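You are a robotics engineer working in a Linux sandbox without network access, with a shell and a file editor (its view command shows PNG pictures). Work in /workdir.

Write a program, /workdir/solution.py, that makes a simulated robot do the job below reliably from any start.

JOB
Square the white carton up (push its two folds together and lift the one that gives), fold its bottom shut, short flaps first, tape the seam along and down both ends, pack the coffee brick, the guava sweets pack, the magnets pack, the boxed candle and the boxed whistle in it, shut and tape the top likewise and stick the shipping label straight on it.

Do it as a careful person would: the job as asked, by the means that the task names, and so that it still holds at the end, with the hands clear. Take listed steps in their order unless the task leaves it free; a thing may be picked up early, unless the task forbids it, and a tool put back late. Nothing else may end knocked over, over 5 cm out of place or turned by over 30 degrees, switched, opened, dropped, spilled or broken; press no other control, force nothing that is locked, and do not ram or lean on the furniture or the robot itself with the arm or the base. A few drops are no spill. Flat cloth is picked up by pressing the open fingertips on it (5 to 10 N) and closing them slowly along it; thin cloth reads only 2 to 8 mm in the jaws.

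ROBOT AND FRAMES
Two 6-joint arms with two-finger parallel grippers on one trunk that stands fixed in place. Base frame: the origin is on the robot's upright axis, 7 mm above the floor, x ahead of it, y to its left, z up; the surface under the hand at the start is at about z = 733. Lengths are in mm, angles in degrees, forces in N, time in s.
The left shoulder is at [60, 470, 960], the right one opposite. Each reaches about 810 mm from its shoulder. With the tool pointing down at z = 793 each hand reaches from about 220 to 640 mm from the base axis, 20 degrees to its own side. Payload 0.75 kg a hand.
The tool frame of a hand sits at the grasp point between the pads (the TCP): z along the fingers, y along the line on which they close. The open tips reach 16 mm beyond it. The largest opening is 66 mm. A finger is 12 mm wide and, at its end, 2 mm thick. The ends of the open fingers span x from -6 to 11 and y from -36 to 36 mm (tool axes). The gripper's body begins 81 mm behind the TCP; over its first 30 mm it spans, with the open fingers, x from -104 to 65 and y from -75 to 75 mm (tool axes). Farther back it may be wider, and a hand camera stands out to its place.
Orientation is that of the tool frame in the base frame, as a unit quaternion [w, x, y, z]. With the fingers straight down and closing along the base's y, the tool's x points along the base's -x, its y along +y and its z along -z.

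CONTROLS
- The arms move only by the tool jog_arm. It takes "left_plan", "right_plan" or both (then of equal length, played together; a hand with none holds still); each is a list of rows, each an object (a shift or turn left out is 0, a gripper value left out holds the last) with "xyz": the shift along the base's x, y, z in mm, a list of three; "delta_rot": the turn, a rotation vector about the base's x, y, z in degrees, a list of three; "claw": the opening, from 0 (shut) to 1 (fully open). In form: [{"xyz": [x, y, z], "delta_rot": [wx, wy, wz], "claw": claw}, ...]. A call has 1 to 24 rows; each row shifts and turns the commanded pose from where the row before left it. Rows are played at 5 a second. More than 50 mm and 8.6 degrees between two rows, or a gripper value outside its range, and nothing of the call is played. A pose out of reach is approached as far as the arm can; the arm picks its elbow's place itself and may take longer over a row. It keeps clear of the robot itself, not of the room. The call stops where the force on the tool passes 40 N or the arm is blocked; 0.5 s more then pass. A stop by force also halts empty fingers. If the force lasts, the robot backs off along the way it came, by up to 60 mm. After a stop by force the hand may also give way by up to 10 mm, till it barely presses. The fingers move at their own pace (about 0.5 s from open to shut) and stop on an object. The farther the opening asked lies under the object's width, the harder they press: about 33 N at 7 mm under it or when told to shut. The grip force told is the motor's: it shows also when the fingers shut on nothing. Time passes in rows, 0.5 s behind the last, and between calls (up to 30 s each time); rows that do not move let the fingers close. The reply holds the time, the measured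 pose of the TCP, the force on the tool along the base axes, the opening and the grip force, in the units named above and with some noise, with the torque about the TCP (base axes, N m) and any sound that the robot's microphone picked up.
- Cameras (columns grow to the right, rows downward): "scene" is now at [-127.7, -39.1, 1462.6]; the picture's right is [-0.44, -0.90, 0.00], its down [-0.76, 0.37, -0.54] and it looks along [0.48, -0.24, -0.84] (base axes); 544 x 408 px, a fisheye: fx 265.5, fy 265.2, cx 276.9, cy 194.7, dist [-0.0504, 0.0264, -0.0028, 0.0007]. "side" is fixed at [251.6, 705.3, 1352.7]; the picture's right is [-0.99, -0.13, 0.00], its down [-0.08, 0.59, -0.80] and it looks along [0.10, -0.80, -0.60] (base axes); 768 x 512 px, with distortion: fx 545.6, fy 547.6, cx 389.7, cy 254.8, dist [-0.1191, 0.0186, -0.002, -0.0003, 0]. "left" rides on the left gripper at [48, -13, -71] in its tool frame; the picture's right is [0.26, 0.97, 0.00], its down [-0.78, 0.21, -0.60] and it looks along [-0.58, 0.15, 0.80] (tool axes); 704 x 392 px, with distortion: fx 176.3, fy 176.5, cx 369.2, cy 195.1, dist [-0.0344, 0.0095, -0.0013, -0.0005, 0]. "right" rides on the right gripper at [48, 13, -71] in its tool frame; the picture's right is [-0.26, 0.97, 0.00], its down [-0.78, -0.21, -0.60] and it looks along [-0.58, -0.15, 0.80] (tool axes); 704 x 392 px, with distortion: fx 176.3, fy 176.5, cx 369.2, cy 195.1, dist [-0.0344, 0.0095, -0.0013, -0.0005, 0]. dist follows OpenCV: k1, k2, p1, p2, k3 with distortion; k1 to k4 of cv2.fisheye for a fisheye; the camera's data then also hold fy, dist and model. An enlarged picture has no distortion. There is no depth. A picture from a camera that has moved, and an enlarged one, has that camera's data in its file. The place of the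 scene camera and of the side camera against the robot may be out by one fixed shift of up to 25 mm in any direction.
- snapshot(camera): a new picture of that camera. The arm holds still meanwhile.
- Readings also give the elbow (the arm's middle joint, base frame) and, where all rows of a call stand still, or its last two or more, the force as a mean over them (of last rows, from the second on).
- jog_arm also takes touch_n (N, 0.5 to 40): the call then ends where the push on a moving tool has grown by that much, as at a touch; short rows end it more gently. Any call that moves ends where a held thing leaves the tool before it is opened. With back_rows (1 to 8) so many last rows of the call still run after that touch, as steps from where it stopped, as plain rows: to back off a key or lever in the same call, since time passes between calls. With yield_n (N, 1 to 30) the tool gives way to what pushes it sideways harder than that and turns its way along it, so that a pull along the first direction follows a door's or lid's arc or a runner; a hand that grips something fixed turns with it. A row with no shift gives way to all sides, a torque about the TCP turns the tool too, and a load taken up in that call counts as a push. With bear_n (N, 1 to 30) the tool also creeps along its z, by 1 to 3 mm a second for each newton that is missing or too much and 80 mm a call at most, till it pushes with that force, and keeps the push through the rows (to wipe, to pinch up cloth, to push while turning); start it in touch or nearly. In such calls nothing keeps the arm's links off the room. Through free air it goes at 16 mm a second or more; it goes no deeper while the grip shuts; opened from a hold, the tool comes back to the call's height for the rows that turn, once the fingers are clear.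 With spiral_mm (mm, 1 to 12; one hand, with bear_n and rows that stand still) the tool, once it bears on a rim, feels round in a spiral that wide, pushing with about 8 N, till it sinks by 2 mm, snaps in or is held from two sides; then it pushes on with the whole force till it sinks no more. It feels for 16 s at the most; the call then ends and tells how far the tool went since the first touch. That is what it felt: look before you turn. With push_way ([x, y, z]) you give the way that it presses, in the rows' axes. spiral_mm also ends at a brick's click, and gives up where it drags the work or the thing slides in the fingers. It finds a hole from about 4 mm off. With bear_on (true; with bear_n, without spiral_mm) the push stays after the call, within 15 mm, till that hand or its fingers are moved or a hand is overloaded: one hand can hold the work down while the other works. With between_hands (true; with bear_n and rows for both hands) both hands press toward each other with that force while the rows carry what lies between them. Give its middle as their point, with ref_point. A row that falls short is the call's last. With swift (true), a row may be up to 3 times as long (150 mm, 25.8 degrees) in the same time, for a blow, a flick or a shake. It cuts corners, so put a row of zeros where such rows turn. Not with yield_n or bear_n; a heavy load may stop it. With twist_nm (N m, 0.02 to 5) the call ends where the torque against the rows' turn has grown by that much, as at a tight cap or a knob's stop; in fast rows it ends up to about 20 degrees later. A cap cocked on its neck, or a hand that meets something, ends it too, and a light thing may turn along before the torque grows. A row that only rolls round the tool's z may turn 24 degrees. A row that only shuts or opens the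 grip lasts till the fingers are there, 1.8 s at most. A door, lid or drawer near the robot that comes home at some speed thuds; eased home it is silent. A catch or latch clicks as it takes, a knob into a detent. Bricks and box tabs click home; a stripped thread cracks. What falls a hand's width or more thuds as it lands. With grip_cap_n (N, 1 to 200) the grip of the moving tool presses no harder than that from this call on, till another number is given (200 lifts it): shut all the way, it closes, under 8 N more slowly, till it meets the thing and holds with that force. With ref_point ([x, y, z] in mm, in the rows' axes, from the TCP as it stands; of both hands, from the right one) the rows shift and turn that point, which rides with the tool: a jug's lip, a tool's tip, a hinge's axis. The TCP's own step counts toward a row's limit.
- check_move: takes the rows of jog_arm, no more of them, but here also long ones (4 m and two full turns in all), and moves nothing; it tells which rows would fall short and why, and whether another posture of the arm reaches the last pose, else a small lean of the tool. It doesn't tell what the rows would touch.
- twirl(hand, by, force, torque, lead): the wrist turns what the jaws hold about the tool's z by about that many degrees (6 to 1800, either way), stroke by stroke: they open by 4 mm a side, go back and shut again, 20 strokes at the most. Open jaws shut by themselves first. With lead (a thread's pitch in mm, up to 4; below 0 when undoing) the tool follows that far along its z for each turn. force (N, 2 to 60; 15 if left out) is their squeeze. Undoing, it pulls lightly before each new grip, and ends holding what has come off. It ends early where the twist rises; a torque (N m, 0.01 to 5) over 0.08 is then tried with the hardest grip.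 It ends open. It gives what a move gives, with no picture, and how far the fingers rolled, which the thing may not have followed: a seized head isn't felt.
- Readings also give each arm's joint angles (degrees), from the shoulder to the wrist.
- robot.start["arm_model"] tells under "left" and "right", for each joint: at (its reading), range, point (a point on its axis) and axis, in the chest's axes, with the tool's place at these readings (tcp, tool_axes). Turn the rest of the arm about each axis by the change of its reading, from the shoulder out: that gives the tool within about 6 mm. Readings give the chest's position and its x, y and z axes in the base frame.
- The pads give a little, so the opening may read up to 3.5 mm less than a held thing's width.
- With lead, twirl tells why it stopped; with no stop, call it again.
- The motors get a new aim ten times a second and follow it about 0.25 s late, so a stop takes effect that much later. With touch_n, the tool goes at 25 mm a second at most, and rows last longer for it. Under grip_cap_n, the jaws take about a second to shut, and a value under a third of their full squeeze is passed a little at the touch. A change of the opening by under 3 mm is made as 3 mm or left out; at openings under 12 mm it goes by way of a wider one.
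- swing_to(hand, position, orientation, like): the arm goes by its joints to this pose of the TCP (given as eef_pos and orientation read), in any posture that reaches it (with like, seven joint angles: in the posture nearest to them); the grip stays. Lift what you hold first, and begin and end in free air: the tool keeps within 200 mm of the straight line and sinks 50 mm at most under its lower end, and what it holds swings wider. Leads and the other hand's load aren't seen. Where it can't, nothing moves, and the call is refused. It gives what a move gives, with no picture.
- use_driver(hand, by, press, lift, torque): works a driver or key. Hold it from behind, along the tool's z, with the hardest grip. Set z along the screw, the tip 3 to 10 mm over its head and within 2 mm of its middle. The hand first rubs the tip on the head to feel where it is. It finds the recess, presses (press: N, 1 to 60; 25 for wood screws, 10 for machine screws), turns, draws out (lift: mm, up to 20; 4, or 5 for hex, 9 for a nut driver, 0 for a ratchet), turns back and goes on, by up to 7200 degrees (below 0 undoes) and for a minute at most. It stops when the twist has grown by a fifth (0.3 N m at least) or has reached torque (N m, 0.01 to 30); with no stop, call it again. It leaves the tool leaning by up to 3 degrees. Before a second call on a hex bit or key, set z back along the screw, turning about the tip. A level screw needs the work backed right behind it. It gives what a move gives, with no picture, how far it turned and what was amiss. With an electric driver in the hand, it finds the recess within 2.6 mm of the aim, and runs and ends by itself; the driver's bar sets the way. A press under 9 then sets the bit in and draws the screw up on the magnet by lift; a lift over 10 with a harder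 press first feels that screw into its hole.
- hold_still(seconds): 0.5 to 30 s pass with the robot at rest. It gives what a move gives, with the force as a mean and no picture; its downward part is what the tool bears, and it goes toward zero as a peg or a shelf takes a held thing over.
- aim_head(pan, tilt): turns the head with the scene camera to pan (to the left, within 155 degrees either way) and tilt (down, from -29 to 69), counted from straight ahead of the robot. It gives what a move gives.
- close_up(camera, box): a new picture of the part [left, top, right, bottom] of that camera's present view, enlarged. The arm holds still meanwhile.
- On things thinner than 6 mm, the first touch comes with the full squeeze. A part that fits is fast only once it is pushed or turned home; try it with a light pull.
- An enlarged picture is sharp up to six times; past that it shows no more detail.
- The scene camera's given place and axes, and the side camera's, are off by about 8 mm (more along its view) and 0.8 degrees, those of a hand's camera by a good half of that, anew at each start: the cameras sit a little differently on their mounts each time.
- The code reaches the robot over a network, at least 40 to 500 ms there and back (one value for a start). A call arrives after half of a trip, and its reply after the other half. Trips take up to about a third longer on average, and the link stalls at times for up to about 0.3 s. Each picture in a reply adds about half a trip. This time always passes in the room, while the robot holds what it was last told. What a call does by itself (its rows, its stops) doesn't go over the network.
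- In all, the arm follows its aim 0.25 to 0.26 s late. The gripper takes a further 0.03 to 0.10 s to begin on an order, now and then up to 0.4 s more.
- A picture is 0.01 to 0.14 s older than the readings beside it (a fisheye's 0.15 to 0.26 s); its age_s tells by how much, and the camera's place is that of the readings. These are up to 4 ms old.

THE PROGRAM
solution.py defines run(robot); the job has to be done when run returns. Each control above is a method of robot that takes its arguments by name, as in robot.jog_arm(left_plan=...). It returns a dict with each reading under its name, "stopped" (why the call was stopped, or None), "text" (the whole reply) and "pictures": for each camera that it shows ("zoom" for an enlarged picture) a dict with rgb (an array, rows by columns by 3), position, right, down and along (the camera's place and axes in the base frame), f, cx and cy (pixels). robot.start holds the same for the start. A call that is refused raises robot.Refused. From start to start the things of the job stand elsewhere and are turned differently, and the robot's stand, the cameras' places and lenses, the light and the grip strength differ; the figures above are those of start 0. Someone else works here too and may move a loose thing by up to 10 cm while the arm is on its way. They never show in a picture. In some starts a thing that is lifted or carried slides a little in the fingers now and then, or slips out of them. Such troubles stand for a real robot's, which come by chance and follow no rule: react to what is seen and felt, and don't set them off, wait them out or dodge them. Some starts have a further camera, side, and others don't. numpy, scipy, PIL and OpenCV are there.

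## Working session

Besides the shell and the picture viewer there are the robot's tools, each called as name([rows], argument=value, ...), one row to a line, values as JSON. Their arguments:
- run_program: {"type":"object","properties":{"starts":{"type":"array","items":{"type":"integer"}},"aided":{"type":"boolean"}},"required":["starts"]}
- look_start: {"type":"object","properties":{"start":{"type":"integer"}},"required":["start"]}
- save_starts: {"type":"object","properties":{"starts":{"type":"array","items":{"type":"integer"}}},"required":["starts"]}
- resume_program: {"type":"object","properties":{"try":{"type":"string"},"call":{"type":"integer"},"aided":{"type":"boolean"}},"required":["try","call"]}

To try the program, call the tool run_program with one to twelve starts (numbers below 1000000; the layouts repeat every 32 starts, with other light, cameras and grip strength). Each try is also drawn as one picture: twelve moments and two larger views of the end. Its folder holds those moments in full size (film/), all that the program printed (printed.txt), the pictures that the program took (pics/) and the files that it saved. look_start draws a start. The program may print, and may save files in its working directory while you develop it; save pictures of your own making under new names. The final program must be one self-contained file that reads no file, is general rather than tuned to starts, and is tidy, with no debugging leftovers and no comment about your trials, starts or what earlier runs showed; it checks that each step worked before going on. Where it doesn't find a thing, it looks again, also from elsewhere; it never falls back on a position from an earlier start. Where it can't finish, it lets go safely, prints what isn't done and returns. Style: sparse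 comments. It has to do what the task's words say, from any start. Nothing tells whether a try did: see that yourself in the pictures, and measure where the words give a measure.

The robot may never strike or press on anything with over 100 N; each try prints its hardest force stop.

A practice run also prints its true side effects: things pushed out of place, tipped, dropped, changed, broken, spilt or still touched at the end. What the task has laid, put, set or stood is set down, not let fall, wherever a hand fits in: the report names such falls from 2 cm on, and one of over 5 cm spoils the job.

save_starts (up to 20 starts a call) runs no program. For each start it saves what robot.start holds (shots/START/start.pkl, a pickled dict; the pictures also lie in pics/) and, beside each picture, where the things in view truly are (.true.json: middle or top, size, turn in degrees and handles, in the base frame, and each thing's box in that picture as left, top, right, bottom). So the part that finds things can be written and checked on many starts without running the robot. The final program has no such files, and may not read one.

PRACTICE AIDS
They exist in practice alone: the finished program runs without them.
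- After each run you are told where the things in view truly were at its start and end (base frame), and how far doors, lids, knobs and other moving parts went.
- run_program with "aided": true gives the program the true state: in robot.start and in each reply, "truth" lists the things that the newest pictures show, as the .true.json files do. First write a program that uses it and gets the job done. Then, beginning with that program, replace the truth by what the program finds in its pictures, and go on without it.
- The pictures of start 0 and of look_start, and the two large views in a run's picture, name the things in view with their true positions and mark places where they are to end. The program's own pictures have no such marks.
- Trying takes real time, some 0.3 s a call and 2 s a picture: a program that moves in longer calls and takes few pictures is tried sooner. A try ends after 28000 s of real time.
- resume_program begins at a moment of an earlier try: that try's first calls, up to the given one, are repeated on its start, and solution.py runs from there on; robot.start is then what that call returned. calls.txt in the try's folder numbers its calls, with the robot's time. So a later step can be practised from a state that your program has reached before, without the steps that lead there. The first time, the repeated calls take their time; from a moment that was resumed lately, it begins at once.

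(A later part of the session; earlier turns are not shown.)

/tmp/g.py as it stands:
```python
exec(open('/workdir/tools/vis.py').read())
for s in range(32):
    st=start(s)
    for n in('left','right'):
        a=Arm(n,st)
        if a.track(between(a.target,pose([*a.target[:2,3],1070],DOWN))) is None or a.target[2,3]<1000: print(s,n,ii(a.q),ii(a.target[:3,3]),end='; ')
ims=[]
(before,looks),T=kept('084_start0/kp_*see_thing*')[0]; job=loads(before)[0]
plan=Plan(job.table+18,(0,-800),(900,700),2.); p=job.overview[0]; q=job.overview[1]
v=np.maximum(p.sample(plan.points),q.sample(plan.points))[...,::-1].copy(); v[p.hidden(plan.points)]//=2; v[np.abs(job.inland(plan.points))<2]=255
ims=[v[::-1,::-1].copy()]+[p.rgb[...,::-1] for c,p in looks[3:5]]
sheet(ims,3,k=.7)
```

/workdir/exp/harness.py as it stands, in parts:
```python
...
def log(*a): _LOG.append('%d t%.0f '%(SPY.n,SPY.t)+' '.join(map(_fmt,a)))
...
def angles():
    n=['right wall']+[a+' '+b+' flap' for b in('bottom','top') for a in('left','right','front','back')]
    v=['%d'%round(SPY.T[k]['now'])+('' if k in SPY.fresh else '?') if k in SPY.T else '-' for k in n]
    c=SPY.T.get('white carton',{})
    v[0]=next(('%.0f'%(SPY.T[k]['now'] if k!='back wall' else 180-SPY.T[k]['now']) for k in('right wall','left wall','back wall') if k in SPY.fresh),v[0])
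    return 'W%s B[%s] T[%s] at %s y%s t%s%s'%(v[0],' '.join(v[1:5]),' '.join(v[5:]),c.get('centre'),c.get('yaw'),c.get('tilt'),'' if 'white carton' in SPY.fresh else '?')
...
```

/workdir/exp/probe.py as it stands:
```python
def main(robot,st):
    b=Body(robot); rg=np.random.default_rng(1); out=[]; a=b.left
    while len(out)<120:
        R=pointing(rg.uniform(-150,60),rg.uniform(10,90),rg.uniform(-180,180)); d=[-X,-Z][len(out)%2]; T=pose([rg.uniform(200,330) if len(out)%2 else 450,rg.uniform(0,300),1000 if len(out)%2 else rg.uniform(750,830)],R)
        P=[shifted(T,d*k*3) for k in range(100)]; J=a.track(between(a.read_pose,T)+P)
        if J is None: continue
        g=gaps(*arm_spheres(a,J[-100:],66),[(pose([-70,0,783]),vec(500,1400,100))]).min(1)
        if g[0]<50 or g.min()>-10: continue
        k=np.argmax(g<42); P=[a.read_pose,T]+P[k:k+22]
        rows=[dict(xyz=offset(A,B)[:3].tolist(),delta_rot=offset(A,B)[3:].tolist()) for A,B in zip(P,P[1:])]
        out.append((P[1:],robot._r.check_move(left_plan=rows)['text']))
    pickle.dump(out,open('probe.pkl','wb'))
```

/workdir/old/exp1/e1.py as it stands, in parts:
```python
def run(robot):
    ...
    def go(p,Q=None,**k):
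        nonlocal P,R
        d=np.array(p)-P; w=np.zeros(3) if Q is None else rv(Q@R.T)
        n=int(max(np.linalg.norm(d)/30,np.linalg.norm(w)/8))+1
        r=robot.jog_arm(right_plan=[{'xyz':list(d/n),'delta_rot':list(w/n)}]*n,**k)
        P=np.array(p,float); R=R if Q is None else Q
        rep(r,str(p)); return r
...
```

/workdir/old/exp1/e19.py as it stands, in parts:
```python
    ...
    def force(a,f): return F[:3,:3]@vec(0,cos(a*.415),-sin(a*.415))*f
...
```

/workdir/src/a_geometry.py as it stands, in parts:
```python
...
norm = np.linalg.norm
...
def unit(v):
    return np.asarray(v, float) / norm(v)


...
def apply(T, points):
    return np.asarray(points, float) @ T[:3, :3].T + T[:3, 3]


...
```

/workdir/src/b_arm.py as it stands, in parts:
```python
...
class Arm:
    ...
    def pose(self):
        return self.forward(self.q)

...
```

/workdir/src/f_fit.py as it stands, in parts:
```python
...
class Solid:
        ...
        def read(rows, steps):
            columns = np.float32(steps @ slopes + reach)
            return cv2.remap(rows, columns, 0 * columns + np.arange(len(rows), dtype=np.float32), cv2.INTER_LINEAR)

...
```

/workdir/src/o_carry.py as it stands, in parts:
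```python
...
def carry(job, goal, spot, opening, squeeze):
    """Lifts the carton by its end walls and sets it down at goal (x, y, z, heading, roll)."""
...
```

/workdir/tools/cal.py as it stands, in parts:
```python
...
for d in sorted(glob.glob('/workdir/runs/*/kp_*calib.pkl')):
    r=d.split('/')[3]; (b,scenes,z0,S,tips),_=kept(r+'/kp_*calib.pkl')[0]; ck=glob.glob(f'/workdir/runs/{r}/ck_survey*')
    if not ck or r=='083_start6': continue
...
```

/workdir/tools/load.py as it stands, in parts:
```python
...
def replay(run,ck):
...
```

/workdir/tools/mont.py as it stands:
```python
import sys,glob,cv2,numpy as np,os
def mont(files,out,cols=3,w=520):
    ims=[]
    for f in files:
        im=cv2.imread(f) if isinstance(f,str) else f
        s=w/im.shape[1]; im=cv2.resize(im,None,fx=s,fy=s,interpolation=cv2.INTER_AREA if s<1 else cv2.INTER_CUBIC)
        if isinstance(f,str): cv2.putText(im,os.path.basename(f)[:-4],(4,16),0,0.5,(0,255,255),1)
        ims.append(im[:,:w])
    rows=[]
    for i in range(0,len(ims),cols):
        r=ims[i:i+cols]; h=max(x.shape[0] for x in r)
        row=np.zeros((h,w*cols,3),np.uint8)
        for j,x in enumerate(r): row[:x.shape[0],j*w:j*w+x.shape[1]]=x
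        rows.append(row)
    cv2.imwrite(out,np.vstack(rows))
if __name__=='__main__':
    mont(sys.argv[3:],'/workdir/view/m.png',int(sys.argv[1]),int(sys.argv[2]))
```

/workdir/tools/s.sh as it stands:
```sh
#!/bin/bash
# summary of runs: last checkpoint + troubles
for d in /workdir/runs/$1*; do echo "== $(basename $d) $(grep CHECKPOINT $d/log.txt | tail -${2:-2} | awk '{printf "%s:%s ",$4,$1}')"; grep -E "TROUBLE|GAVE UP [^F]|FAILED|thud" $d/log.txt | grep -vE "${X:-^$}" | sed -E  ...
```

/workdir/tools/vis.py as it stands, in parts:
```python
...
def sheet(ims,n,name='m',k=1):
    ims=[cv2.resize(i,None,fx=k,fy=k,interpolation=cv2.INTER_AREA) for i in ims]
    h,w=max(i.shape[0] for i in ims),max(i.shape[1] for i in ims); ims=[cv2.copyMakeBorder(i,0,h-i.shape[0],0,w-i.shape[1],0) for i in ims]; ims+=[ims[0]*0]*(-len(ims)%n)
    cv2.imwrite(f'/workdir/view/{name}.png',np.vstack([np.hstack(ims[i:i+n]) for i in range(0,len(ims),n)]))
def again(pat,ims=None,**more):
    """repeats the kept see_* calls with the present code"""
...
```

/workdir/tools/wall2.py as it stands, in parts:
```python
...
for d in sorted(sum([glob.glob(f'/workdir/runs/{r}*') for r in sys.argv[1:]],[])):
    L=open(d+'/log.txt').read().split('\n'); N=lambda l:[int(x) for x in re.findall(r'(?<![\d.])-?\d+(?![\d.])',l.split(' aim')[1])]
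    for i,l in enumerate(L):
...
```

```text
truly, at the end (base frame, mm): white carton middle [433.0, -56.0, 786.0], turned -72.0 degrees; coffee brick middle [370.0, -16.0, 759.0], turned 108.0 degrees; white carton inside top [351.0, -82.0, 741.0], turned -72.0 degrees; guava sweets pack middle [404.0, -124.0, 756.0], turned -75.0 degrees; magnets pack middle [372.0, -19.0, 789.0], turned -71.0 degrees; boxed candle middle [296.0, -40.0, 760.0], turned 107.0 degrees; boxed whistle middle [328.0, -129.0, 758.0], turned -65.0 degrees; shipping label middle [311.0, -98.0, 839.0], turned 19.0 degrees; red tape gun middle [532.0, -443.0, 763.0], turned 10.0 degrees; white carton right top flap middle [374.0, -160.0, 833.0], turned to 89.9 degrees (shut 90.0, open 0.0); white carton right wall middle [388.0, -201.0, 786.0], turned to 88.0 degrees (shut 90.0, open 0.0)
truly, parts that move: white carton left wall turns from 90 (shut) to 0 (open) degrees: 2 at the start, 2 to 91.5 on the way, 88 at the end; white carton left bottom flap turns from 90 (shut) to 0 (open) degrees: 0 at the start, 0 to 93.1 on the way, 89.7 at the end; white carton left top flap turns from 90 (shut) to 0 (open) degrees: 0 at the start, 0 to 95 on the way, 89.9 at the end; white carton back bottom flap turns from 90 (shut) to 0 (open) degrees: 0 at the start, -1.3 to 90.1 on the way, 90 at the end; white carton front bottom flap turns from 90 (shut) to 0 (open) degrees: 0 at the start, -3.6 to 90 on the way, 90 at the end; white carton right bottom flap turns from 90 (shut) to 0 (open) degrees: -0 at the start, -0.2 to 124.2 on the way, 89.7 at the end; white carton front top flap turns from 90 (shut) to 0 (open) degrees: 0 at the start, -1.4 to 90.3 on the way, 90.1 at the end; white carton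 back wall turns from 90 (shut) to 0 (open) degrees: 178 at the start, 88.6 to 178 on the way, 92 at the end

start 88: the program ran to its end; ended at 530 s after 360 calls; force stops 0; side effects: none; picture: runs/093_start88/film.png
truly, at the start (base frame, mm): white carton middle [345.0, 18.0, 747.0], turned -77.0 degrees; coffee brick middle [311.0, 240.0, 763.0], turned -94.0 degrees; white carton inside top [301.0, 8.0, 833.0], turned -77.0 degrees; guava sweets pack middle [528.0, 241.0, 760.0], turned 4.0 degrees; magnets pack middle [571.0, 63.0, 757.0], turned 42.0 degrees; boxed candle middle [348.0, 372.0, 764.0], turned 169.0 degrees; boxed whistle middle [646.0, 154.0, 762.0], turned -101.0 degrees; shipping label middle [645.0, -213.0, 820.0], turned -77.0 degrees; white carton back wall middle [382.0, -148.0, 757.0], turned to 178.0 degrees (shut 90.0, open 0.0); white carton back bottom flap middle [290.0, -169.0, 757.0], turned to 0.0 degrees (shut 90.0, open 0.0); white carton back top flap middle [473.0, -128.0, 757.0], turned to 0.0 degrees (shut 90.0, open 0.0); white carton front bottom flap middle [253.0, -3.0, 747.0], turned to 0.0 degrees (shut 90.0, open 0.0); white carton left wall middle [337.0, 52.0, 754.0], turned to 2.0 degrees (shut 90.0, open 0.0); white carton left bottom flap middle [249.0, 32.0, 754.0], turned to 0.0 degrees (shut 90.0, open 0.0); white carton front top flap middle [436.0, 38.0, 747.0], turned to 0.0 degrees (shut 90.0, open 0.0); white carton left top flap middle [425.0, 72.0, 754.0], turned to 0.0 degrees (shut 90.0, open 0.0)
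truly, at the end (base frame, mm): white carton middle [279.0, -163.0, 881.0], turned -76.0 degrees; coffee brick middle [311.0, 240.0, 763.0], turned -94.0 degrees; white carton inside top [363.0, -142.0, 926.0], turned -76.0 degrees; guava sweets pack middle [528.0, 241.0, 760.0], turned 4.0 degrees; magnets pack middle [316.0, 480.0, 757.0], turned -15.0 degrees; boxed candle middle [395.0, 279.0, 765.0], turned 176.0 degrees; boxed whistle middle [646.0, 154.0, 762.0], turned -101.0 degrees; shipping label middle [645.0, -213.0, 820.0], turned -77.0 degrees; white carton right bottom flap middle [394.0, -279.0, 971.0], turned to -1.4 degrees (shut 90.0, open 0.0); white carton right wall middle [394.0, -278.0, 881.0], turned to 78.2 degrees (shut 90.0, open 0.0); white carton front bottom flap middle [274.0, -164.0, 975.0], turned to -7.2 degrees (shut 90.0, open 0.0); white carton right top flap middle [394.0, -279.0, 791.0], turned to -1.2 degrees (shut 90.0, open 0.0); red tape gun middle [475.0, -436.0, 774.0], turned 26.0 degrees; white carton back bottom flap middle [452.0, -156.0, 975.0], turned to 0.4 degrees (shut 90.0, open 0.0); white carton back wall middle [452.0, -156.0, 881.0], turned to 101.8 degrees (shut 90.0, open 0.0); white carton left bottom flap middle [338.0, -68.0, 961.0], turned to 39.3 degrees (shut 90.0, open 0.0)
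truly, parts that move: white carton back wall turns from 90 (shut) to 0 (open) degrees: 178 at the start, 86.2 to 178 on the way, 101.8 at the end; white carton back bottom flap turns from 90 (shut) to 0 (open) degrees: 0 at the start, 0 to 7.6 on the way, 0.4 at the end; white carton back top flap turns from 90 (shut) to 0 (open) degrees: 0 at the start, 0 to 10 on the way, 7.1 at the end; white carton front bottom flap turns from 90 (shut) to 0 (open) degrees: 0 at the start, -9.8 to 0.1 on the way, -7.2 at the end; white carton left wall turns from 90 (shut) to 0 (open) degrees: 2 at the start, 2 to 93.8 on the way, 78.1 at the end; white carton left bottom flap turns from 90 (shut) to 0 (open) degrees: 0 at the start, 0 to 88 on the way, 39.3 at the end; white carton front top flap turns from 90 (shut) to 0 (open) degrees: 0 at the start, 0 to 1.4 on the way, 0.7 at the end; white carton left top flap turns from 90 (shut) to 0 (open) degrees: 0 at the start, 0 to 5.9 on the way, 0.7 at the end
Failed('a move was out of reach')
```

```bash
cd /workdir && N=8 tools/s.sh 093 1
```

```text
== 093_start76 stand:243 
173 a move was out of reach open_carton>bring>slide_carton>fly>travel>move:324
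261 the right arm does not reach shut_flaps>fold_flaps>fly>fly:1271
267 see_carton 34/99! FAILED
298 see_thing 4/4! 0/0! 0/0! 0/31! 4/4! 0/0! 0/0! 0/0! 7/9! FAILED
319 see_thing 0/0! 0/0! 0/0! 0/24! 0/0! 0/0! 0/0! 0/0! 0/0! FAILED
324 the left hand missed its flap shut_flaps>fold_flaps>pinch:1800
356 see_thing 11/14! 5/11! 0/15! 0/25! 8/9! 9/30! 0/0! 0/0! 17/22! FAILED
377 see_thing 0/0! 0/0! 0/0! 0/24! 0/0! 0/0! 0/0! 0/0! 0/0! FAILED
== 093_start77 tidy:835 
281 the tape does not cover the seam and both ends tape_seam:2445
491 the boxed candle is not in the fingers fill>pack_one>pick:2166
526 a move was stopped in row 4 (left hand): the held thing left the tool fill>pack_one>put>fly>travel>move:324
== 093_start78 stand:187 
201 the right arm does not reach shut_flaps>fold_flaps>fly>fly:1271
207 see_carton 27/100! FAILED
225 see_carton 0/83! 29/78! 0/81! 67/149! 0/153! FAILED
247 see_thing 0/37! 0/0! 0/0! 0/0! 0/37! 0/16! 0/0! 0/0! 0/51! FAILED
266 see_thing 0/0! 0/0! 0/0! 0/0! 0/0! 0/25! 0/13! 0/28! 0/30! FAILED
272 see_carton 12/99! FAILED
272 the carton is not to be seen shut_flaps>fold_flaps>fly>see_carton:1336
276 see_carton 11/87! FAILED
== 093_start79 tape1:285 
304 the carton did not turn with the hands turn_over>carry:1610
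347 the carton did not turn with the hands turn_over>carry:1610
375 the carton did not turn with the hands turn_over>carry:1610
403 the carton did not turn with the hands turn_over>carry:1610
430 the carton did not turn with the hands turn_over>carry:1610
== 093_start80 tidy:742 
50 the boxed whistle is not in the fingers make_room>move_aside>pick:2166
368 the carton did not turn with the hands turn_over>carry:1610
413 a move was stopped in row 6 (left hand): the held thing left the tool fill>pack_one>pick>line>move:324
== 093_start81 tidy:657 
366 the magnets pack is not in the fingers fill>pack_one>pick:2166
== 093_start82 tidy:929 
235 the tape does not cover the seam and both ends tape_seam:2445
350 the tape does not cover the seam and both ends tape_seam:2445
493 the carton did not turn with the hands turn_over>carry:1610
522 the carton did not turn with the hands turn_over>carry:1610
548 the carton does not stand on its bottom turn_over:1628
== 093_start83 tidy:573 
== 093_start84 square:97 
110 the carton did not turn with the hands set_carton_up>stand_up>carry:1610
173 the carton does not come to its place set_carton_up>open_carton>bring:1729
218 the carton does not come to its place set_carton_up>open_carton>bring:1729
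268 the carton does not come to its place set_carton_up>open_carton>bring:1729
313 the carton does not come to its place set_carton_up>open_carton>bring:1729
== 093_start85 tape1:460 
235 the tape does not cover the seam and both ends tape_seam:2445
350 the tape does not cover the seam and both ends tape_seam:2445
486 the carton did not turn with the hands turn_over>carry:1610
531 the carton did not turn with the hands turn_over>carry:1610
571 the carton did not turn with the hands turn_over>carry:1610
612 the carton did not turn with the hands turn_over>carry:1610
649 the carton did not turn with the hands turn_over>carry:1610
== 093_start86 tidy:790 
136 see_carton 15/74! FAILED
136 the carton is not to be seen open_carton>square_up>see_carton:1336
142 see_carton 24/77! FAILED
422 the carton did not turn with the hands turn_over>carry:1610
== 093_start88 stand:132 
142 a move was out of reach shut_flaps>bring>drag_open_carton>move:324
172 see_label 0/0! 0/0! 0/12! 0/5! 0/0! 0/0! 0/17! 0/0! 9/9! FAILED
186 a move was out of reach shut_flaps>bring>drag_open_carton>move:324
216 see_label 0/0! 0/1! 0/6! 0/3! 0/0! 0/17! 0/0! 0/46! 9/10! FAILED
237 a move was out of reach shut_flaps>bring>drag_open_carton>move:324
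267 see_label 8/8! 0/1! 0/14! 0/9! 8/8! 0/1! 0/17! 0/0! 15/21! FAILED
280 a move was out of reach shut_flaps>bring>drag_open_carton>move:324
310 see_label 0/0! 0/15! 0/1! 0/15! 0/0! 0/19! 0/0! 0/48! 9/10! FAILED
```

```bash
cd /workdir && cat tools/tr.py tools/g.py; sed -n '1,/^class TJob/p' exp/lib1.py | cut -c1-220; cat exp/harness.py | cut -c1-200
```

```text
# tr.py run from to : readings per call
exec(open('/workdir/tools/load.py').read())
r,a,z=sys.argv[1],int(sys.argv[2]),int(sys.argv[3]); ck=sys.argv[4] if len(sys.argv)>4 else r
for n,k,b,kw in replay(r,ck+'*/ck_*'):
    if a<=n<=z: print(n,k[:4],*['%s %d tip%s F%s w%.0f'%(x.name[0],len(kw.get(x.name+'_plan',[])),apply(x.pose,[3,0,16]).round(1),ii(x.force),x.width) for x in b.arms if x.name+'_plan' in kw or k!='jog_arm'])
# g.py run from to [name]: truth of a thing + hand per call
import pickle,sys
r,lo,hi=sys.argv[1],int(sys.argv[2]),int(sys.argv[3]); nm=(sys.argv+['gun'])[4]
for n,k,d,kw in pickle.load(open(f'/workdir/runs/{r}/trace.pkl','rb')):
    if lo<=n<=hi and 'left_eef_pos' in d:
        print(n,k[:4],'t%.0f'%d['time_s'],*['%s%d %s w%s F%s'%(a[0],len(kw[a+'_plan']),[round(x) for x in d[a+'_eef_pos']],d[a+'_gripper_width'],[round(x) for x in d[a+'_force']]) for a in('left','right') if a+'_plan' in kw],*[([round(x) for x in t['centre']],t['yaw'],t['tilt']) for t in d.get('truth') or [] if t['name'].endswith(nm)][:1],(d.get('stopped') or '')[8:18])
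def tgun(guess):
    g=SPY.T['red tape gun']; c=np.array(g['centre'])
    if g['tilt']<2: return pose(c,rz(g['yaw']))@pose([0,0,-29])
    h=np.array(g['handles'][0])
    M=Rotation.align_vectors([c-h,guess[:3,1]],[[93,17,0],[0,1,0]])[0].as_matrix()
    return pose(c,M)@pose([0,0,-29])
def tfolds(K):
    C=tframe(); M=inv(K)@C; up,lo=np.zeros(4),np.zeros(4)
    for n,d in(('left',X),('back',Y),('right',-X),('front',-Y)):
        for e,s in(('top',1),('bottom',-1)):
            k=int(round(heading(M[:3,:3]@d)/90))%4; a=SPY.T.get(f'{n} {e} flap',{}).get('now',0)
            if s*M[2,2]>0: up[k]=a
            else: lo[-k%4]=a
    return up,lo
def nearframe(K):
    C=tframe(); C=min((C@pose(R=M) for M in(rx(0),rx(180),ry(180),rz(180))),key=lambda T:norm(offset(K,T)[3:])); return C
def overlay(p,sets,k=1,text=''):
    im=cv2.resize(p.rgb[...,::-1],None,fx=k,fy=k,interpolation=cv2.INTER_CUBIC)
    for solids,poses in sets:
        e=edge_evidence(p,solids,poses,2)
        if e:
            P=np.array(poses)[e[0]]; uv=p.project((P[:,:3,:3]@e[1][...,None])[...,0]+P[:,:3,3])
            for u,n,v in zip(uv,e[2],e[3][:,1:4].max(1)):
                t=n[::-1]*[1,-1]*2.5; cv2.line(im,tuple(np.int32(((u-t+.5)*k-.5)*16)),tuple(np.int32(((u+t+.5)*k-.5)*16)),(0,255,0) if v>.55 else (255,0,255),1,cv2.LINE_AA,4)
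    cv2.putText(im,text,(3,34),0,.55,(0,255,255)); return im
_FITS={}; _fit=fit; _sure=sure; _LOOKS=[]; _RATIO=[]; _OV=[]
def fit(pictures,solids,model,*a,**k):
    x,f,n=_fit(pictures,solids,model,*a,**k); _FITS[f,n]=(pictures,solids,model(x)); return x,f,n
def sure(f,n,*a,**k):
    r=_sure(f,n,*a,**k); _RATIO.append('%d/%d%s'%(f,n,'' if r else '!'))
    if (f,n) in _FITS:
        P,S,T=_FITS[f,n]; _OV.extend(overlay(p,[(S,T)],text=_RATIO[-1]) for p in P)
    _FITS.clear(); return r
def fresh(n): return SPY.T[n] if n in SPY.fresh else None
def d2(T,t,add=0,per=180): return '(%.0f %.0f %.0f; %.1f)'%(*(T[:3,3]-t['centre']),wrap(heading(T[:3,0])-t['yaw']-add,per)) if t else '?'
def versus(s,m,a,r):
    if m=='see_carton':
        K=nearframe(s.carton); d=offset(K,s.carton); return 'at',ii([*s.carton[:2,3],heading(s.carton[:3,0])]),'err',ii(d[[0,1,2,5]]),'skew %.0f'%s.skew,ii(s.upper),angles().split(' at')[0]
    if m=='see_gun': return d2(r@pose(29*Z),fresh('red tape gun'),0,360),
    if m=='see_label': return d2(r,fresh('shipping label'),90,360),
    if m=='see_thing': return a[0][:9],d2(r[0],fresh(a[0])),ii(r[1][1:])
    if m=='see_held': return a[0][:9],d2(a[1].pose@inv(r),fresh(a[0])),'slid',ii(offset(a[2],r))
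    if m=='see_held_gun':
        G=a[0].pose@inv(r); return 'roller err',ii(apply(G,ROLLER)-apply(tgun(G),ROLLER)),'slid',ii(offset(a[1],r)),a[0].width
    if m=='see_held_label': return 'grip',ii(r[:3,3]),fresh('shipping label')
    if m=='see_stuck_label': return ii(r[:3,3]),heading(r[:3,0]),d2(s.lid@r,fresh('shipping label'),90,360)
    return r,
class TJob(Job):


# ================= development harness
import pickle, io, base64, zlib, time, traceback, json
np.set_printoptions(precision=1,suppress=True,linewidth=220)
_LOG=[]; _PICS=[]; _TRACE=[]
def ii(v): return '('+' '.join('%d'%round(x) for x in v)+')'
def _fmt(a):
    if isinstance(a,(float,np.floating)): return '%.2f'%a
    return str(a)
def log(*a): _LOG.append('%d t%.0f '%(SPY.n,SPY.t)+' '.join(map(_fmt,a)))
def gauged(t,G):
    t=dict(t)
    for k in('centre','pivot','handles'):
        if k in t: t[k]=apply(G,t[k]).round(1).tolist()
    if 'yaw' in t: t['yaw']=round(float(t['yaw']+heading(G[:3,0])),1)
    return t
def gauge(job):
    A=np.array([job.things[n][0][:3,3] for n in THINGS]+[job.label[:3,3],apply(job.gun,29*Z)]); B=np.array([SPY.T[n]['centre'] for n in [*THINGS,'shipping label','red tape gun']])
    a,b=A-A.mean(0),B-B.mean(0); M=rz(atan2(np.cross(b,a)[:,2].sum(),(a*b)[:,:2].sum())); G=pose(A.mean(0)-M@B.mean(0),M)
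    SPY.T={k:gauged(t,G) for k,t in SPY.T.items()}; SPY.T['gauge']={'T':G}; log('gauge',G[:3,3],heading(M[:,0]),'worst',np.abs(apply(G,B)-A).max())
class Spy:
    def __init__(s,robot,n=0):
        s._r=robot; s.start=robot.start; s.Refused=robot.Refused; s.n=n; s.T={'right wall':{'now':2}}; s.fresh=set(); s.t=robot.start.get('time_s',0); s.note(robot.start)
    def note(s,r):
        if r.get('truth'): s.fresh={t['name'].replace('white carton ','') for t in r['truth']}
        for t in r.get('truth') or []: s.T[t['name'].replace('white carton ','')]=gauged(t,s.T.get('gauge',{}).get('T',np.eye(4)))
    def __getattr__(s,k):
        if k.startswith('__'): raise AttributeError(k)
        def f(**kw):
            r=getattr(s._r,k)(**kw); s.n+=1; s.note(r); s.t=r.get('time_s',s.t); s.last=r
            _TRACE.append((s.n,k,{a:b for a,b in r.items() if a not in('pictures','text')},kw))
            if k not in('snapshot','close_up'):
                x=[l for l in r['text'].split('\n') if not l.startswith(('left_','right_','chest','head','time','left joints','right joints','stops so far'))]
                if x: log('TEXT',x)
            return r
        return f
class _P(pickle.Pickler):
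    def persistent_id(s,o):
        if isinstance(o,Spy): return '@spy'
        if isinstance(o,(type,type(ii))) and globals().get(o.__name__) is o and o.__module__==__name__: return o.__name__
class _U(pickle.Unpickler):
    def persistent_load(s,n): return SPY if n=='@spy' else globals()[n]
def dumps(o):
    f=io.BytesIO(); _P(f).dump(o); return zlib.compress(f.getvalue(),3)
def loads(b): return _U(io.BytesIO(zlib.decompress(b))).load()
def checkpoint(name,state):
    SPY.hold_still(seconds=.5); slim(state[0]); state[1].overview=[]
    open('ck_%s_%d.pkl'%(name,SPY.n),'wb').write(dumps((state,SPY.T))); log('CHECKPOINT',name,'real %.0f'%(time.time()-_T0))
def keep(name,*o): open('kp_%04d_%s.pkl'%(SPY.n,name),'wb').write(dumps((o,{k:SPY.T[k] for k in SPY.fresh})))
def shot(b,name,cam='side',at=None,size=300):
    if cam=='side':
        if at is None: rgb=SPY.snapshot(camera='side')['pictures']['side']['rgb']
        else:
            v=b.views['side']; uv=np.clip(v.project(box_corners([size*.6]*3)+at),0,[768,512])
            rgb=SPY.close_up(camera='side',box=[int(x) for x in np.r_[uv.min(0),uv.max(0)]])['pictures']['zoom']['rgb']
    else: rgb=(b.snapshot(cam) if at is None else b.close_up(cam,box_corners([size*.6]*3)+at)).rgb
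    cv2.imwrite('v_%04d_%s.jpg'%(SPY.n,name),np.array(rgb,np.uint8)[...,::-1])
def angles():
    n=['right wall']+[a+' '+b+' flap' for b in('bottom','top') for a in('left','right','front','back')]
    v=['%d'%round(SPY.T[k]['now'])+('' if k in SPY.fresh else '?') if k in SPY.T else '-' for k in n]
    c=SPY.T.get('white carton',{})
    v[0]=next(('%.0f'%(SPY.T[k]['now'] if k!='back wall' else 180-SPY.T[k]['now']) for k in('right wall','left wall','back wall') if k in SPY.fresh),v[0])
    return 'W%s B[%s] T[%s] at %s y%s t%s%s'%(v[0],' '.join(v[1:5]),' '.join(v[5:]),c.get('centre'),c.get('yaw'),c.get('tilt'),'' if 'white carton' in SPY.fresh else '?')
def run(robot):
    global SPY,_T0
    _T0=time.time(); SPY=Spy(robot,RESUME[1] if RESUME else 0); state=None
    if RESUME:
        state,T=loads(base64.b64decode(RESUME[0])); SPY.T={**T,**SPY.T}
    try: main(SPY,state)
    except Exception as e: log('GAVE UP',repr(e)[:150],where(e)); print(repr(e)[:80])
    log('END real %.0f'%(time.time()-_T0))
    open('log.txt','w').write('\n'.join(_LOG)+'\n'); pickle.dump(_TRACE,open('trace.pkl','wb'))
def where(e): return '>'.join(x.name+':'+str(x.lineno) for x in traceback.extract_tb(e.__traceback__)[1:] if x.name not in('check','play','<genexpr>','f','seek'))
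def err(a): return offset(a.target,a.pose)
def slim(b):
    for v in b.views.values(): v.rgb=np.zeros_like(v.rgb); v.data=dict(v.data,rgb=v.rgb)
def tframe():
    """carton frame from truth: x=left, y=back, z=top"""
    T={k:SPY.T[k] for k in (SPY.fresh if sum('wall' in k or 'flap' in k for k in SPY.fresh)>3 else SPY.T)}; A,B=[],[]
    w=next((T[k]['now'] if k!='back wall' else 180-T[k]['now'] for k in('right wall','left wall','back wall') if k in T),SPY.T['right wall']['now'])
    mid={'left':vec(122,0,0),'right':vec(-122,0,0),'back':vec(-85*cos(w),1.7+85*sin(w),0),'front':vec(85*cos(w),-1.7-85*sin(w),0)}
    for n,m in mid.items():
        k=n+' wall' if n!='front' else 'white carton'; h=46.6 if n in('left','right') else 50.6
        if 'centre' in T.get(k,()): A.append(m); B.append(T[k]['centre'])
        for e,s in(('top',1),('bottom',-1)):
            if f'{n} {e} flap' in T: A.append(m+s*h*Z); B.append(T[f'{n} {e} flap']['pivot'])
    A,B=np.array(A),np.array(B); Rm=Rotation.align_vectors(B-B.mean(0),A-A.mean(0))[0].as_matrix()
    return pose(B.mean(0)-Rm@A.mean(0),Rm)
def report(b,t):
    C=tframe(); log(t,angles().split(' at')[0],ii(C[:3,3]),'h%.0f z%s'%(heading(C[:3,0]),ii(np.degrees(np.arcsin(C[2,:3])))),'e',ii(err(b.left)[:3]),ii(err(b.right)[:3]),'F',ii(b.left.force),ii(b.righ
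def kframe():
    C=tframe(); h=heading(C[:3,0]); return pose(C[:3,3],rz(135+wrap(h-135,180)))
def worst(arm,joints,B,w):
    if not B: return ''
    g=np.stack([gaps(*arm_spheres(arm,joints,w),[x]) for x in B],1); i=np.unravel_index(g.argmin(),g.shape)
    return 'gap %.0f at %d/%d box%s sph%d'%(g.min(),i[0],len(joints),ii(B[i[1]][1]),i[2]) if g.min()<10 else ''
```

```bash
cd /workdir && cat > tools/carry.py <<'EOF'
# carry.py runs : readings of every two-hand carry
exec(open('/workdir/tools/load.py').read())
import re,os
for pat in sys.argv[1:]:
  for d in sorted(glob.glob('/workdir/runs/'+pat+'*')):
    r=d.split('/')[-1]; L=open(d+'/log.txt').read().split('\n')
    ns=[(int(a.split()[0]),re.search(r'\((\d+),\)',a)[1],re.search(r'\((\d+),\)',b)[1],float(a.split()[5]),float(b.split()[5])) for a,b in zip(L,L[1:]) if re.search(r'easiest left \(\d*[05],\)',a) and re.search(r'easiest right \(\d*[05],\)',b)]
    fails=[int(l.split()[0]) for l in L if 'did not turn' in l]
    if not glob.glob(d+'/ck_survey*'): continue
    rows={}
    for n,k,b,kw in replay(r,r+'/ck_survey*'):
        if 'left_plan' in kw and 'right_plan' in kw:
            t=[apply(a.pose,[3,0,16]) for a in b.arms]; u=unit(t[0]-t[1])
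            rows[n]='%d:d%.0f F%.0f/%.0f p%.0f/%.0f'%(len(kw['left_plan']),norm(t[0]-t[1]),b.left.force@u,-b.right.force@u,*[-np.degrees(np.arcsin(a.pose[2,2])) for a in b.arms])+(' '+angles().split(' at')[1] if os.environ.get('V') else '')
    for n,a,c,s1,s2 in ns[:int(os.environ.get('N',9))]:
        x=[v for m,v in rows.items() if n<m<n+22 and int(v.split()[0].split('d')[1])<275]
        print(r[9:],n,a,c,'%.0f'%min(s1,s2),'FAIL' if any(n<f<n+25 for f in fails) else 'ok',' | '.join(x[:4]))
EOF
N=4 python3 tools/carry.py 093
```

```text
76 233 120 105 -1 ok 7:d254 F2/4 p7/9 | 24:d249 F13/5 p2/0 | 9:d249 F12/4 p2/0
77 133 60 120 7 ok 7:d252 F3/8 p7/7 | 24:d249 F12/5 p2/2 | 9:d249 F9/4 p2/2
77 412 15 330 10 ok 7:d255 F4/4 p8/7 | 24:d250 F9/9 p2/2 | 9:d250 F13/12 p1/2
77 425 210 165 14 ok 7:d251 F5/4 p3/1 | 24:d250 F14/14 p7/9 | 14:d250 F23/22 p6/9
78 173 60 135 13 ok 7:d254 F5/4 p7/4 | 24:d252 F3/5 p2/4 | 9:d251 F12/6 p2/4
79 145 75 105 13 ok 7:d253 F2/2 p8/8 | 24:d248 F5/4 p0/1 | 9:d248 F9/4 p0/0
79 285 210 330 11 FAIL 7:d252 F6/3 p7/7 | 24:d249 F8/10 p3/2 | 9:d249 F15/16 p2/2 | 7:d253 F2/2 p2/4
79 295 210 135 6 FAIL 7:d253 F2/2 p2/4 | 24:d249 F7/8 p7/4 | 14:d248 F11/11 p7/4
79 335 285 255 14 FAIL 7:d253 F3/2 p8/8 | 24:d244 F2/2 p0/1 | 8:d243 F4/4 p-0/1
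80 204 45 150 11 ok 7:d254 F4/3 p5/2 | 24:d249 F4/5 p5/7 | 9:d249 F12/6 p5/7
80 347 210 330 10 FAIL 7:d253 F5/3 p7/7 | 24:d249 F9/10 p3/2 | 9:d249 F14/14 p3/2 | 7:d254 F3/3 p0/4
80 359 195 135 12 FAIL 7:d254 F3/3 p0/4 | 24:d248 F7/9 p8/4 | 15:d249 F13/12 p8/4
80 387 195 225 12 ok 7:d254 F3/2 p1/5 | 24:d247 F9/8 p8/4 | 14:d249 F25/13 p6/3
81 110 75 105 13 ok 7:d252 F3/5 p9/8 | 24:d250 F11/7 p0/1 | 9:d249 F15/9 p-1/0
81 257 330 330 10 ok 7:d252 F8/4 p7/7 | 24:d250 F10/10 p3/2 | 9:d250 F14/16 p2/2 | 7:d253 F2/3 p4/4
81 268 135 135 14 ok 7:d253 F2/3 p4/4 | 24:d249 F9/10 p4/5 | 14:d249 F13/13 p4/4
82 95 105 105 8 ok 7:d253 F2/4 p9/8 | 24:d251 F10/7 p1/0 | 9:d250 F14/9 p0/1
82 466 225 120 10 ok 7:d251 F10/6 p4/2 | 24:d251 F14/15 p5/7 | 9:d251 F18/18 p4/6
82 483 210 195 6 FAIL 7:d252 F4/2 p3/1 | 24:d251 F14/15 p7/9 | 14:d250 F19/19 p7/9
82 509 210 225 7 FAIL 7:d253 F3/1 p2/4 | 24:d250 F12/11 p7/5 | 14:d250 F14/14 p7/5
83 96 120 105 4 ok 7:d253 F3/7 p6/7 | 24:d251 F15/11 p2/1 | 9:d251 F10/5 p2/1
83 244 195 330 11 ok 7:d253 F9/5 p9/7 | 24:d251 F9/12 p1/2 | 9:d251 F18/18 p1/1 | 7:d252 F4/3 p2/4
83 254 210 135 5 ok 7:d252 F4/3 p2/4 | 24:d251 F15/16 p7/6 | 14:d250 F19/20 p7/5
84 97 60 105 12 FAIL 7:d254 F1/3 p7/8 | 24:d249 F9/2 p2/1 | 9:d252 F8/5 p1/1
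85 92 60 105 4 ok 7:d252 F1/4 p7/8 | 24:d249 F12/5 p2/1 | 9:d249 F11/8 p1/1
85 460 15 345 11 ok 7:d254 F5/2 p7/9 | 24:d249 F9/10 p2/-0 | 9:d249 F10/9 p2/-0
85 475 195 135 10 FAIL 7:d251 F1/2 p0/4 | 24:d249 F10/10 p8/5 | 14:d249 F15/17 p8/5
85 518 195 210 8 FAIL 7:d252 F3/1 p0/2 | 24:d249 F9/10 p9/7 | 14:d248 F12/14 p7/7
86 225 75 105 10 ok 7:d251 F2/2 p8/9 | 24:d245 F-0/2 p0/0 | 9:d245 F13/3 p-1/0 | 24:d273 F0/8 p45/32
86 395 315 120 10 ok 7:d251 F4/4 p4/2 | 24:d246 F8/8 p4/7 | 9:d247 F11/10 p4/7
86 412 210 195 13 FAIL 7:d252 F2/3 p3/0 | 24:d245 F3/3 p7/8 | 14:d246 F10/9 p7/8
86 441 225 225 14 ok 7:d252 F2/1 p4/4 | 24:d242 F1/1 p4/5 | 14:d247 F9/12 p3/4
88 118 60 105 13 ok 7:d254 F2/2 p8/8 | 24:d250 F10/2 p2/1 | 9:d245 F4/-1 p2/1 | 6:d263 F-0/6 p45/31
```

```bash
cd /workdir && for s in 79:280:350 85:455:535 80:345:400 82:480:560 86:405:455; do IFS=: read a b c <<< "$s"; echo "== $a"; awk -v b=$b -v c=$c '$1>=b && $1<=c' runs/093_start$a/log.txt | grep -E "see_carton|TROUBLE" | cut -c1-170; done
```

```text
== 79
281 t598 see_carton 64/89 at (363 -133 110) err (1 -1 1 1) skew 4 (90 90 90 90) W88 B[90 90 90 90] T[0 0 0? 1?]
289 t614 see_carton 62/80 at (362 -132 110) err (1 -1 1 1) skew 4 (90 90 90 90) W88 B[90 90 90? 90] T[0 0 0? 1?]
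295 t628 see_carton 44/52 at (332 18 97) err (-1 1 1 0) skew 4 (90 90 90 38) W88 B[90 90 90? 90] T[0 0 0? 1?]
298 t642 see_carton 43/57 at (332 17 97) err (-2 0 1 0) skew 4 (90 91 90 38) W88 B[90 90 90? 90] T[0 0 0? 1?]
304 t656 see_carton 41/64 at (392 22 97) err (46 5 38 1) skew -0 (2 2 0 -1) W88 B[90 90 90? 90?] T[0 0 0? 1]
304 t656 TROUBLE the carton did not turn with the hands turn_over:1626>carry:1610
310 t696 see_carton 50/74 at (392 22 97) err (47 6 37 1) skew 0 (3 2 -1 -1) W88 B[90 90 90? 90?] T[0 0 0? 1]
316 t714 see_carton 43/64 at (392 22 97) err (47 6 37 1) skew 0 (3 2 -1 -1) W88? B[90? 90? 90? 90?] T[0 0? 0? 1?]
337 t733 see_carton 52/78 at (392 22 97) err (47 6 37 1) skew 0 (3 3 -1 -1) W88 B[90 90 90 90?] T[0 0 0 1?]
347 t751 see_carton 35/52 at (298 14 94) err (16 6 37 0) skew 4 (90 90 90 34) W88 B[90 90 90? 90?] T[1 1 0 1]
347 t751 TROUBLE the carton did not turn with the hands turn_over:1626>carry:1610
== 85
456 t993 see_carton 57/75 at (313 -105 113) err (1 1 0 1) skew 4 (90 88 90 91) W88 B[90 90 90 90] T[0 0 1? 0?]
465 t1008 see_carton 58/74 at (313 -105 112) err (1 1 0 1) skew 4 (90 88 90 91) W88 B[90 90 90? 90] T[0 0 1? 0?]
475 t1027 see_carton 48/54 at (338 17 98) err (-1 1 0 0) skew 2 (90 87 90 46) W88 B[90 90 90? 90] T[0 0 1? 0?]
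478 t1040 see_carton 46/62 at (338 17 98) err (-1 1 0 0) skew 2 (90 87 90 45) W88 B[90 90 90? 90?] T[0 0 1? 0]
486 t1057 see_carton 38/52 at (317 8 96) err (-28 -8 36 0) skew -3 (90 90 90 38) W88 B[90 90 90? 90?] T[0 0 1? 0]
486 t1057 TROUBLE the carton did not turn with the hands turn_over:1626>carry:1610
492 t1070 see_carton 36/52 at (318 7 96) err (-28 -10 36 1) skew -5 (89 90 90 38) W88 B[90 90 90? 90?] T[0 0 1? 0?]
499 t1090 see_carton 37/52 at (318 6 96) err (-27 -11 36 1) skew -5 (89 90 90 39) W88? B[90? 90? 90? 90?] T[0 0? 1? 0?]
521 t1111 see_carton 38/58 at (318 5 96) err (-27 -11 36 1) skew -6 (88 90 90 38) W88 B[90 90 90? 90?] T[0 0 1 0]
531 t1131 see_carton 53/59 at (381 23 100) err (-4 0 5 0) skew -2 (1 3 4 1) W88 B[90 90 90? 90?] T[2 1 1 0]
531 t1131 TROUBLE the carton did not turn with the hands turn_over:1626>carry:1610
== 80
351 t772 see_carton 66/80 at (373 -135 112) err (1 0 0 1) skew 4 (90 90 90 91) W88 B[90 90 90? 90] T[0 0 2? 1?]
359 t790 see_carton 45/57 at (341 35 96) err (-1 13 -1 0) skew 11 (90 91 90 43) W88 B[90 90 90? 90] T[0 0 2? 1?]
362 t804 see_carton 45/68 at (343 39 96) err (1 18 -2 0) skew 14 (90 91 90 42) W88 B[90 90 90? 90] T[0 0 2? 1?]
368 t821 see_carton 36/48 at (313 16 96) err (-40 -5 37 1) skew -0 (90 90 90 0) W88 B[90 90 90? 90?] T[0 0 2? 1]
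368 t821 TROUBLE the carton did not turn with the hands turn_over:1626>carry:1610
374 t835 see_carton 34/48 at (312 20 96) err (-40 -1 36 0) skew 2 (90 90 90 1) W88 B[90 90 90? 90?] T[0 0 2? 1]
380 t854 see_carton 44/58 at (316 15 97) err (-37 -6 36 2) skew -0 (90 90 91 90) W88? B[90? 90? 90? 90?] T[0 0? 0? 1?]
390 t869 see_carton 43/60 at (315 15 98) err (-37 -6 36 2) skew -0 (90 90 90 90) W88 B[90 90 90? 90?] T[0 0 0 1]
400 t890 see_carton 64/68 at (369 21 95) err (4 1 0 0) skew -2 (3 -1 2 4) W88 B[90 90 90? 90?] T[1 1 0? 1]
== 82
483 t951 see_carton 49/54 at (336 14 96) err (0 1 1 0) skew 2 (90 89 90 39) W88 B[90 90 90? 90] T[0 0 0? -2?]
485 t959 see_carton 45/60 at (336 14 96) err (0 1 0 0) skew 3 (90 88 90 37) W88 B[90 90 90? 90] T[0 0 0? -2?]
493 t975 see_carton 37/51 at (313 8 97) err (-28 -9 37 1) skew -3 (90 90 90 35) W88 B[90 90 90? 90?] T[0 0 0? -1]
493 t975 TROUBLE the carton did not turn with the hands turn_over:1626>carry:1610
499 t986 see_carton 44/59 at (304 11 98) err (-37 -6 37 1) skew -0 (90 90 90 90) W88 B[90 90 90? 90?] T[0 0 0? -1]
502 t995 see_carton 43/58 at (304 11 98) err (-18 25 8 13) skew -0 (90 90 90 90) W88? B[90? 90? 90? 90?] T[0 0 0? -1?]
512 t1005 see_carton 43/65 at (308 11 98) err (-33 -7 37 1) skew -1 (90 90 90 90) W88 B[90 90 90? 90?] T[0 0 0 -1]
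522 t1023 see_carton 58/65 at (378 22 96) err (1 2 1 0) skew -2 (3 0 3 1) W88 B[90 90 90? 90?] T[1 1 0 0]
522 t1023 TROUBLE the carton did not turn with the hands turn_over:1626>carry:1610
528 t1036 see_carton 74/75 at (378 23 96) err (1 2 1 0) skew -2 (2 0 1 1) W88 B[90 90 90? 90?] T[1 1 0 0]
531 t1044 see_carton 64/65 at (378 22 96) err (34 20 -19 5) skew -2 (2 0 1 1) W88? B[90? 90? 90? 90?] T[1? 1? 0? 0?]
540 t1054 see_carton 65/78 at (378 21 96) err (1 0 1 0) skew -3 (3 0 2 1) W88 B[90 90 90 90] T[1 1 0? 0?]
548 t1069 see_carton 54/63 at (349 15 100) err (2 1 1 1) skew 3 (90 90 90 90) W88 B[90 90 90 90] T[1 1 0? 0?]
548 t1069 TROUBLE the carton does not stand on its bottom turn_over:1628
554 t1080 see_carton 51/65 at (349 15 100) err (2 1 1 1) skew 3 (90 90 90 90) W88 B[90 90 90 90] T[1 1 0? 0?]
556 t1086 see_carton 54/63 at (349 15 100) err (20 2 7 1) skew 3 (90 90 90 90) W88 B[90 90? 90? 90?] T[1? 1? 0? 0?]
== 86
412 t877 see_carton 38/53 at (340 15 94) err (-2 -2 1 0) skew 3 (90 89 91 44) W88 B[90 90 90? 90] T[0 0 1? 1?]
416 t896 see_carton 40/62 at (339 15 93) err (-2 -2 1 0) skew 3 (90 89 91 44) W88 B[90 90 90? 90] T[0 0 1? 1?]
422 t912 see_carton 40/59 at (314 -5 96) err (-22 -21 35 1) skew -11 (90 90 90 34) W88 B[90 90 90? 90?] T[0 0 1? 1]
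422 t912 TROUBLE the carton did not turn with the hands turn_over:1626>carry:1610
428 t925 see_carton 37/61 at (314 -5 96) err (-22 -21 36 1) skew -11 (90 90 90 33) W88 B[90 90 90? 90?] T[0 0 1? 1]
434 t943 see_carton 42/58 at (310 9 97) err (-27 -7 37 1) skew -1 (89 90 90 90) W88? B[90? 90? 90? 90?] T[0 0? 1? 1?]
444 t956 see_carton 43/64 at (309 9 97) err (-27 -8 37 1) skew -1 (89 90 90 90) W88 B[90 90 90? 90?] T[0 0 1 1]
454 t976 see_carton 64/70 at (352 14 94) err (6 0 0 0) skew -3 (3 -2 2 6) W88 B[90 90 90? 90?] T[1 1 1? 1]
```

```bash
cd /workdir && cat > /tmp/b.py <<'EOF'
exec(open('/workdir/tools/vis.py').read())
ims=[]
for p in ('093_start79/kp_0304*','093_start85/kp_0486*','093_start80/kp_0368*','093_start82/kp_0493*','093_start86/kp_0422*'):
    again(p,ims); again(p,ims,by=fit_carton)
sheet(ims[:6],2,k=0.8)
EOF
time python3 /tmp/b.py
```

```text
093_79 0304_see_carton 41/64 at (392 22 97) err (46 5 38 1) skew -0 (2 2 0 -1) W88 B[90 90 - -] T[0 0 - 1]
093_79 0304_see_carton 32/74! no more pictures
093_85 0486_see_carton 38/52 at (317 8 96) err (-28 -8 36 0) skew -3 (90 90 90 38) W88 B[90 90 - -] T[0 0 - 0]
093_85 0486_see_carton 28/76! no more pictures
093_80 0368_see_carton 36/48 at (313 16 96) err (-40 -5 37 1) skew -0 (90 90 90 0) W88 B[90 90 - -] T[0 0 - 1]
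093_80 0368_see_carton 24/75! no more pictures
093_82 0493_see_carton 37/51 at (313 8 97) err (-28 -9 37 1) skew -3 (90 90 90 35) W88 B[90 90 - -] T[0 0 - -1]
093_82 0493_see_carton 31/73! no more pictures
093_86 0422_see_carton 40/59 at (314 -5 96) err (-22 -21 35 1) skew -11 (90 90 90 34) W88 B[90 90 - -] T[0 0 - 1]
093_86 0422_see_carton 30/74! no more pictures
real	1m24.987s
user	2m35.644s
sys	0m0.295s
```

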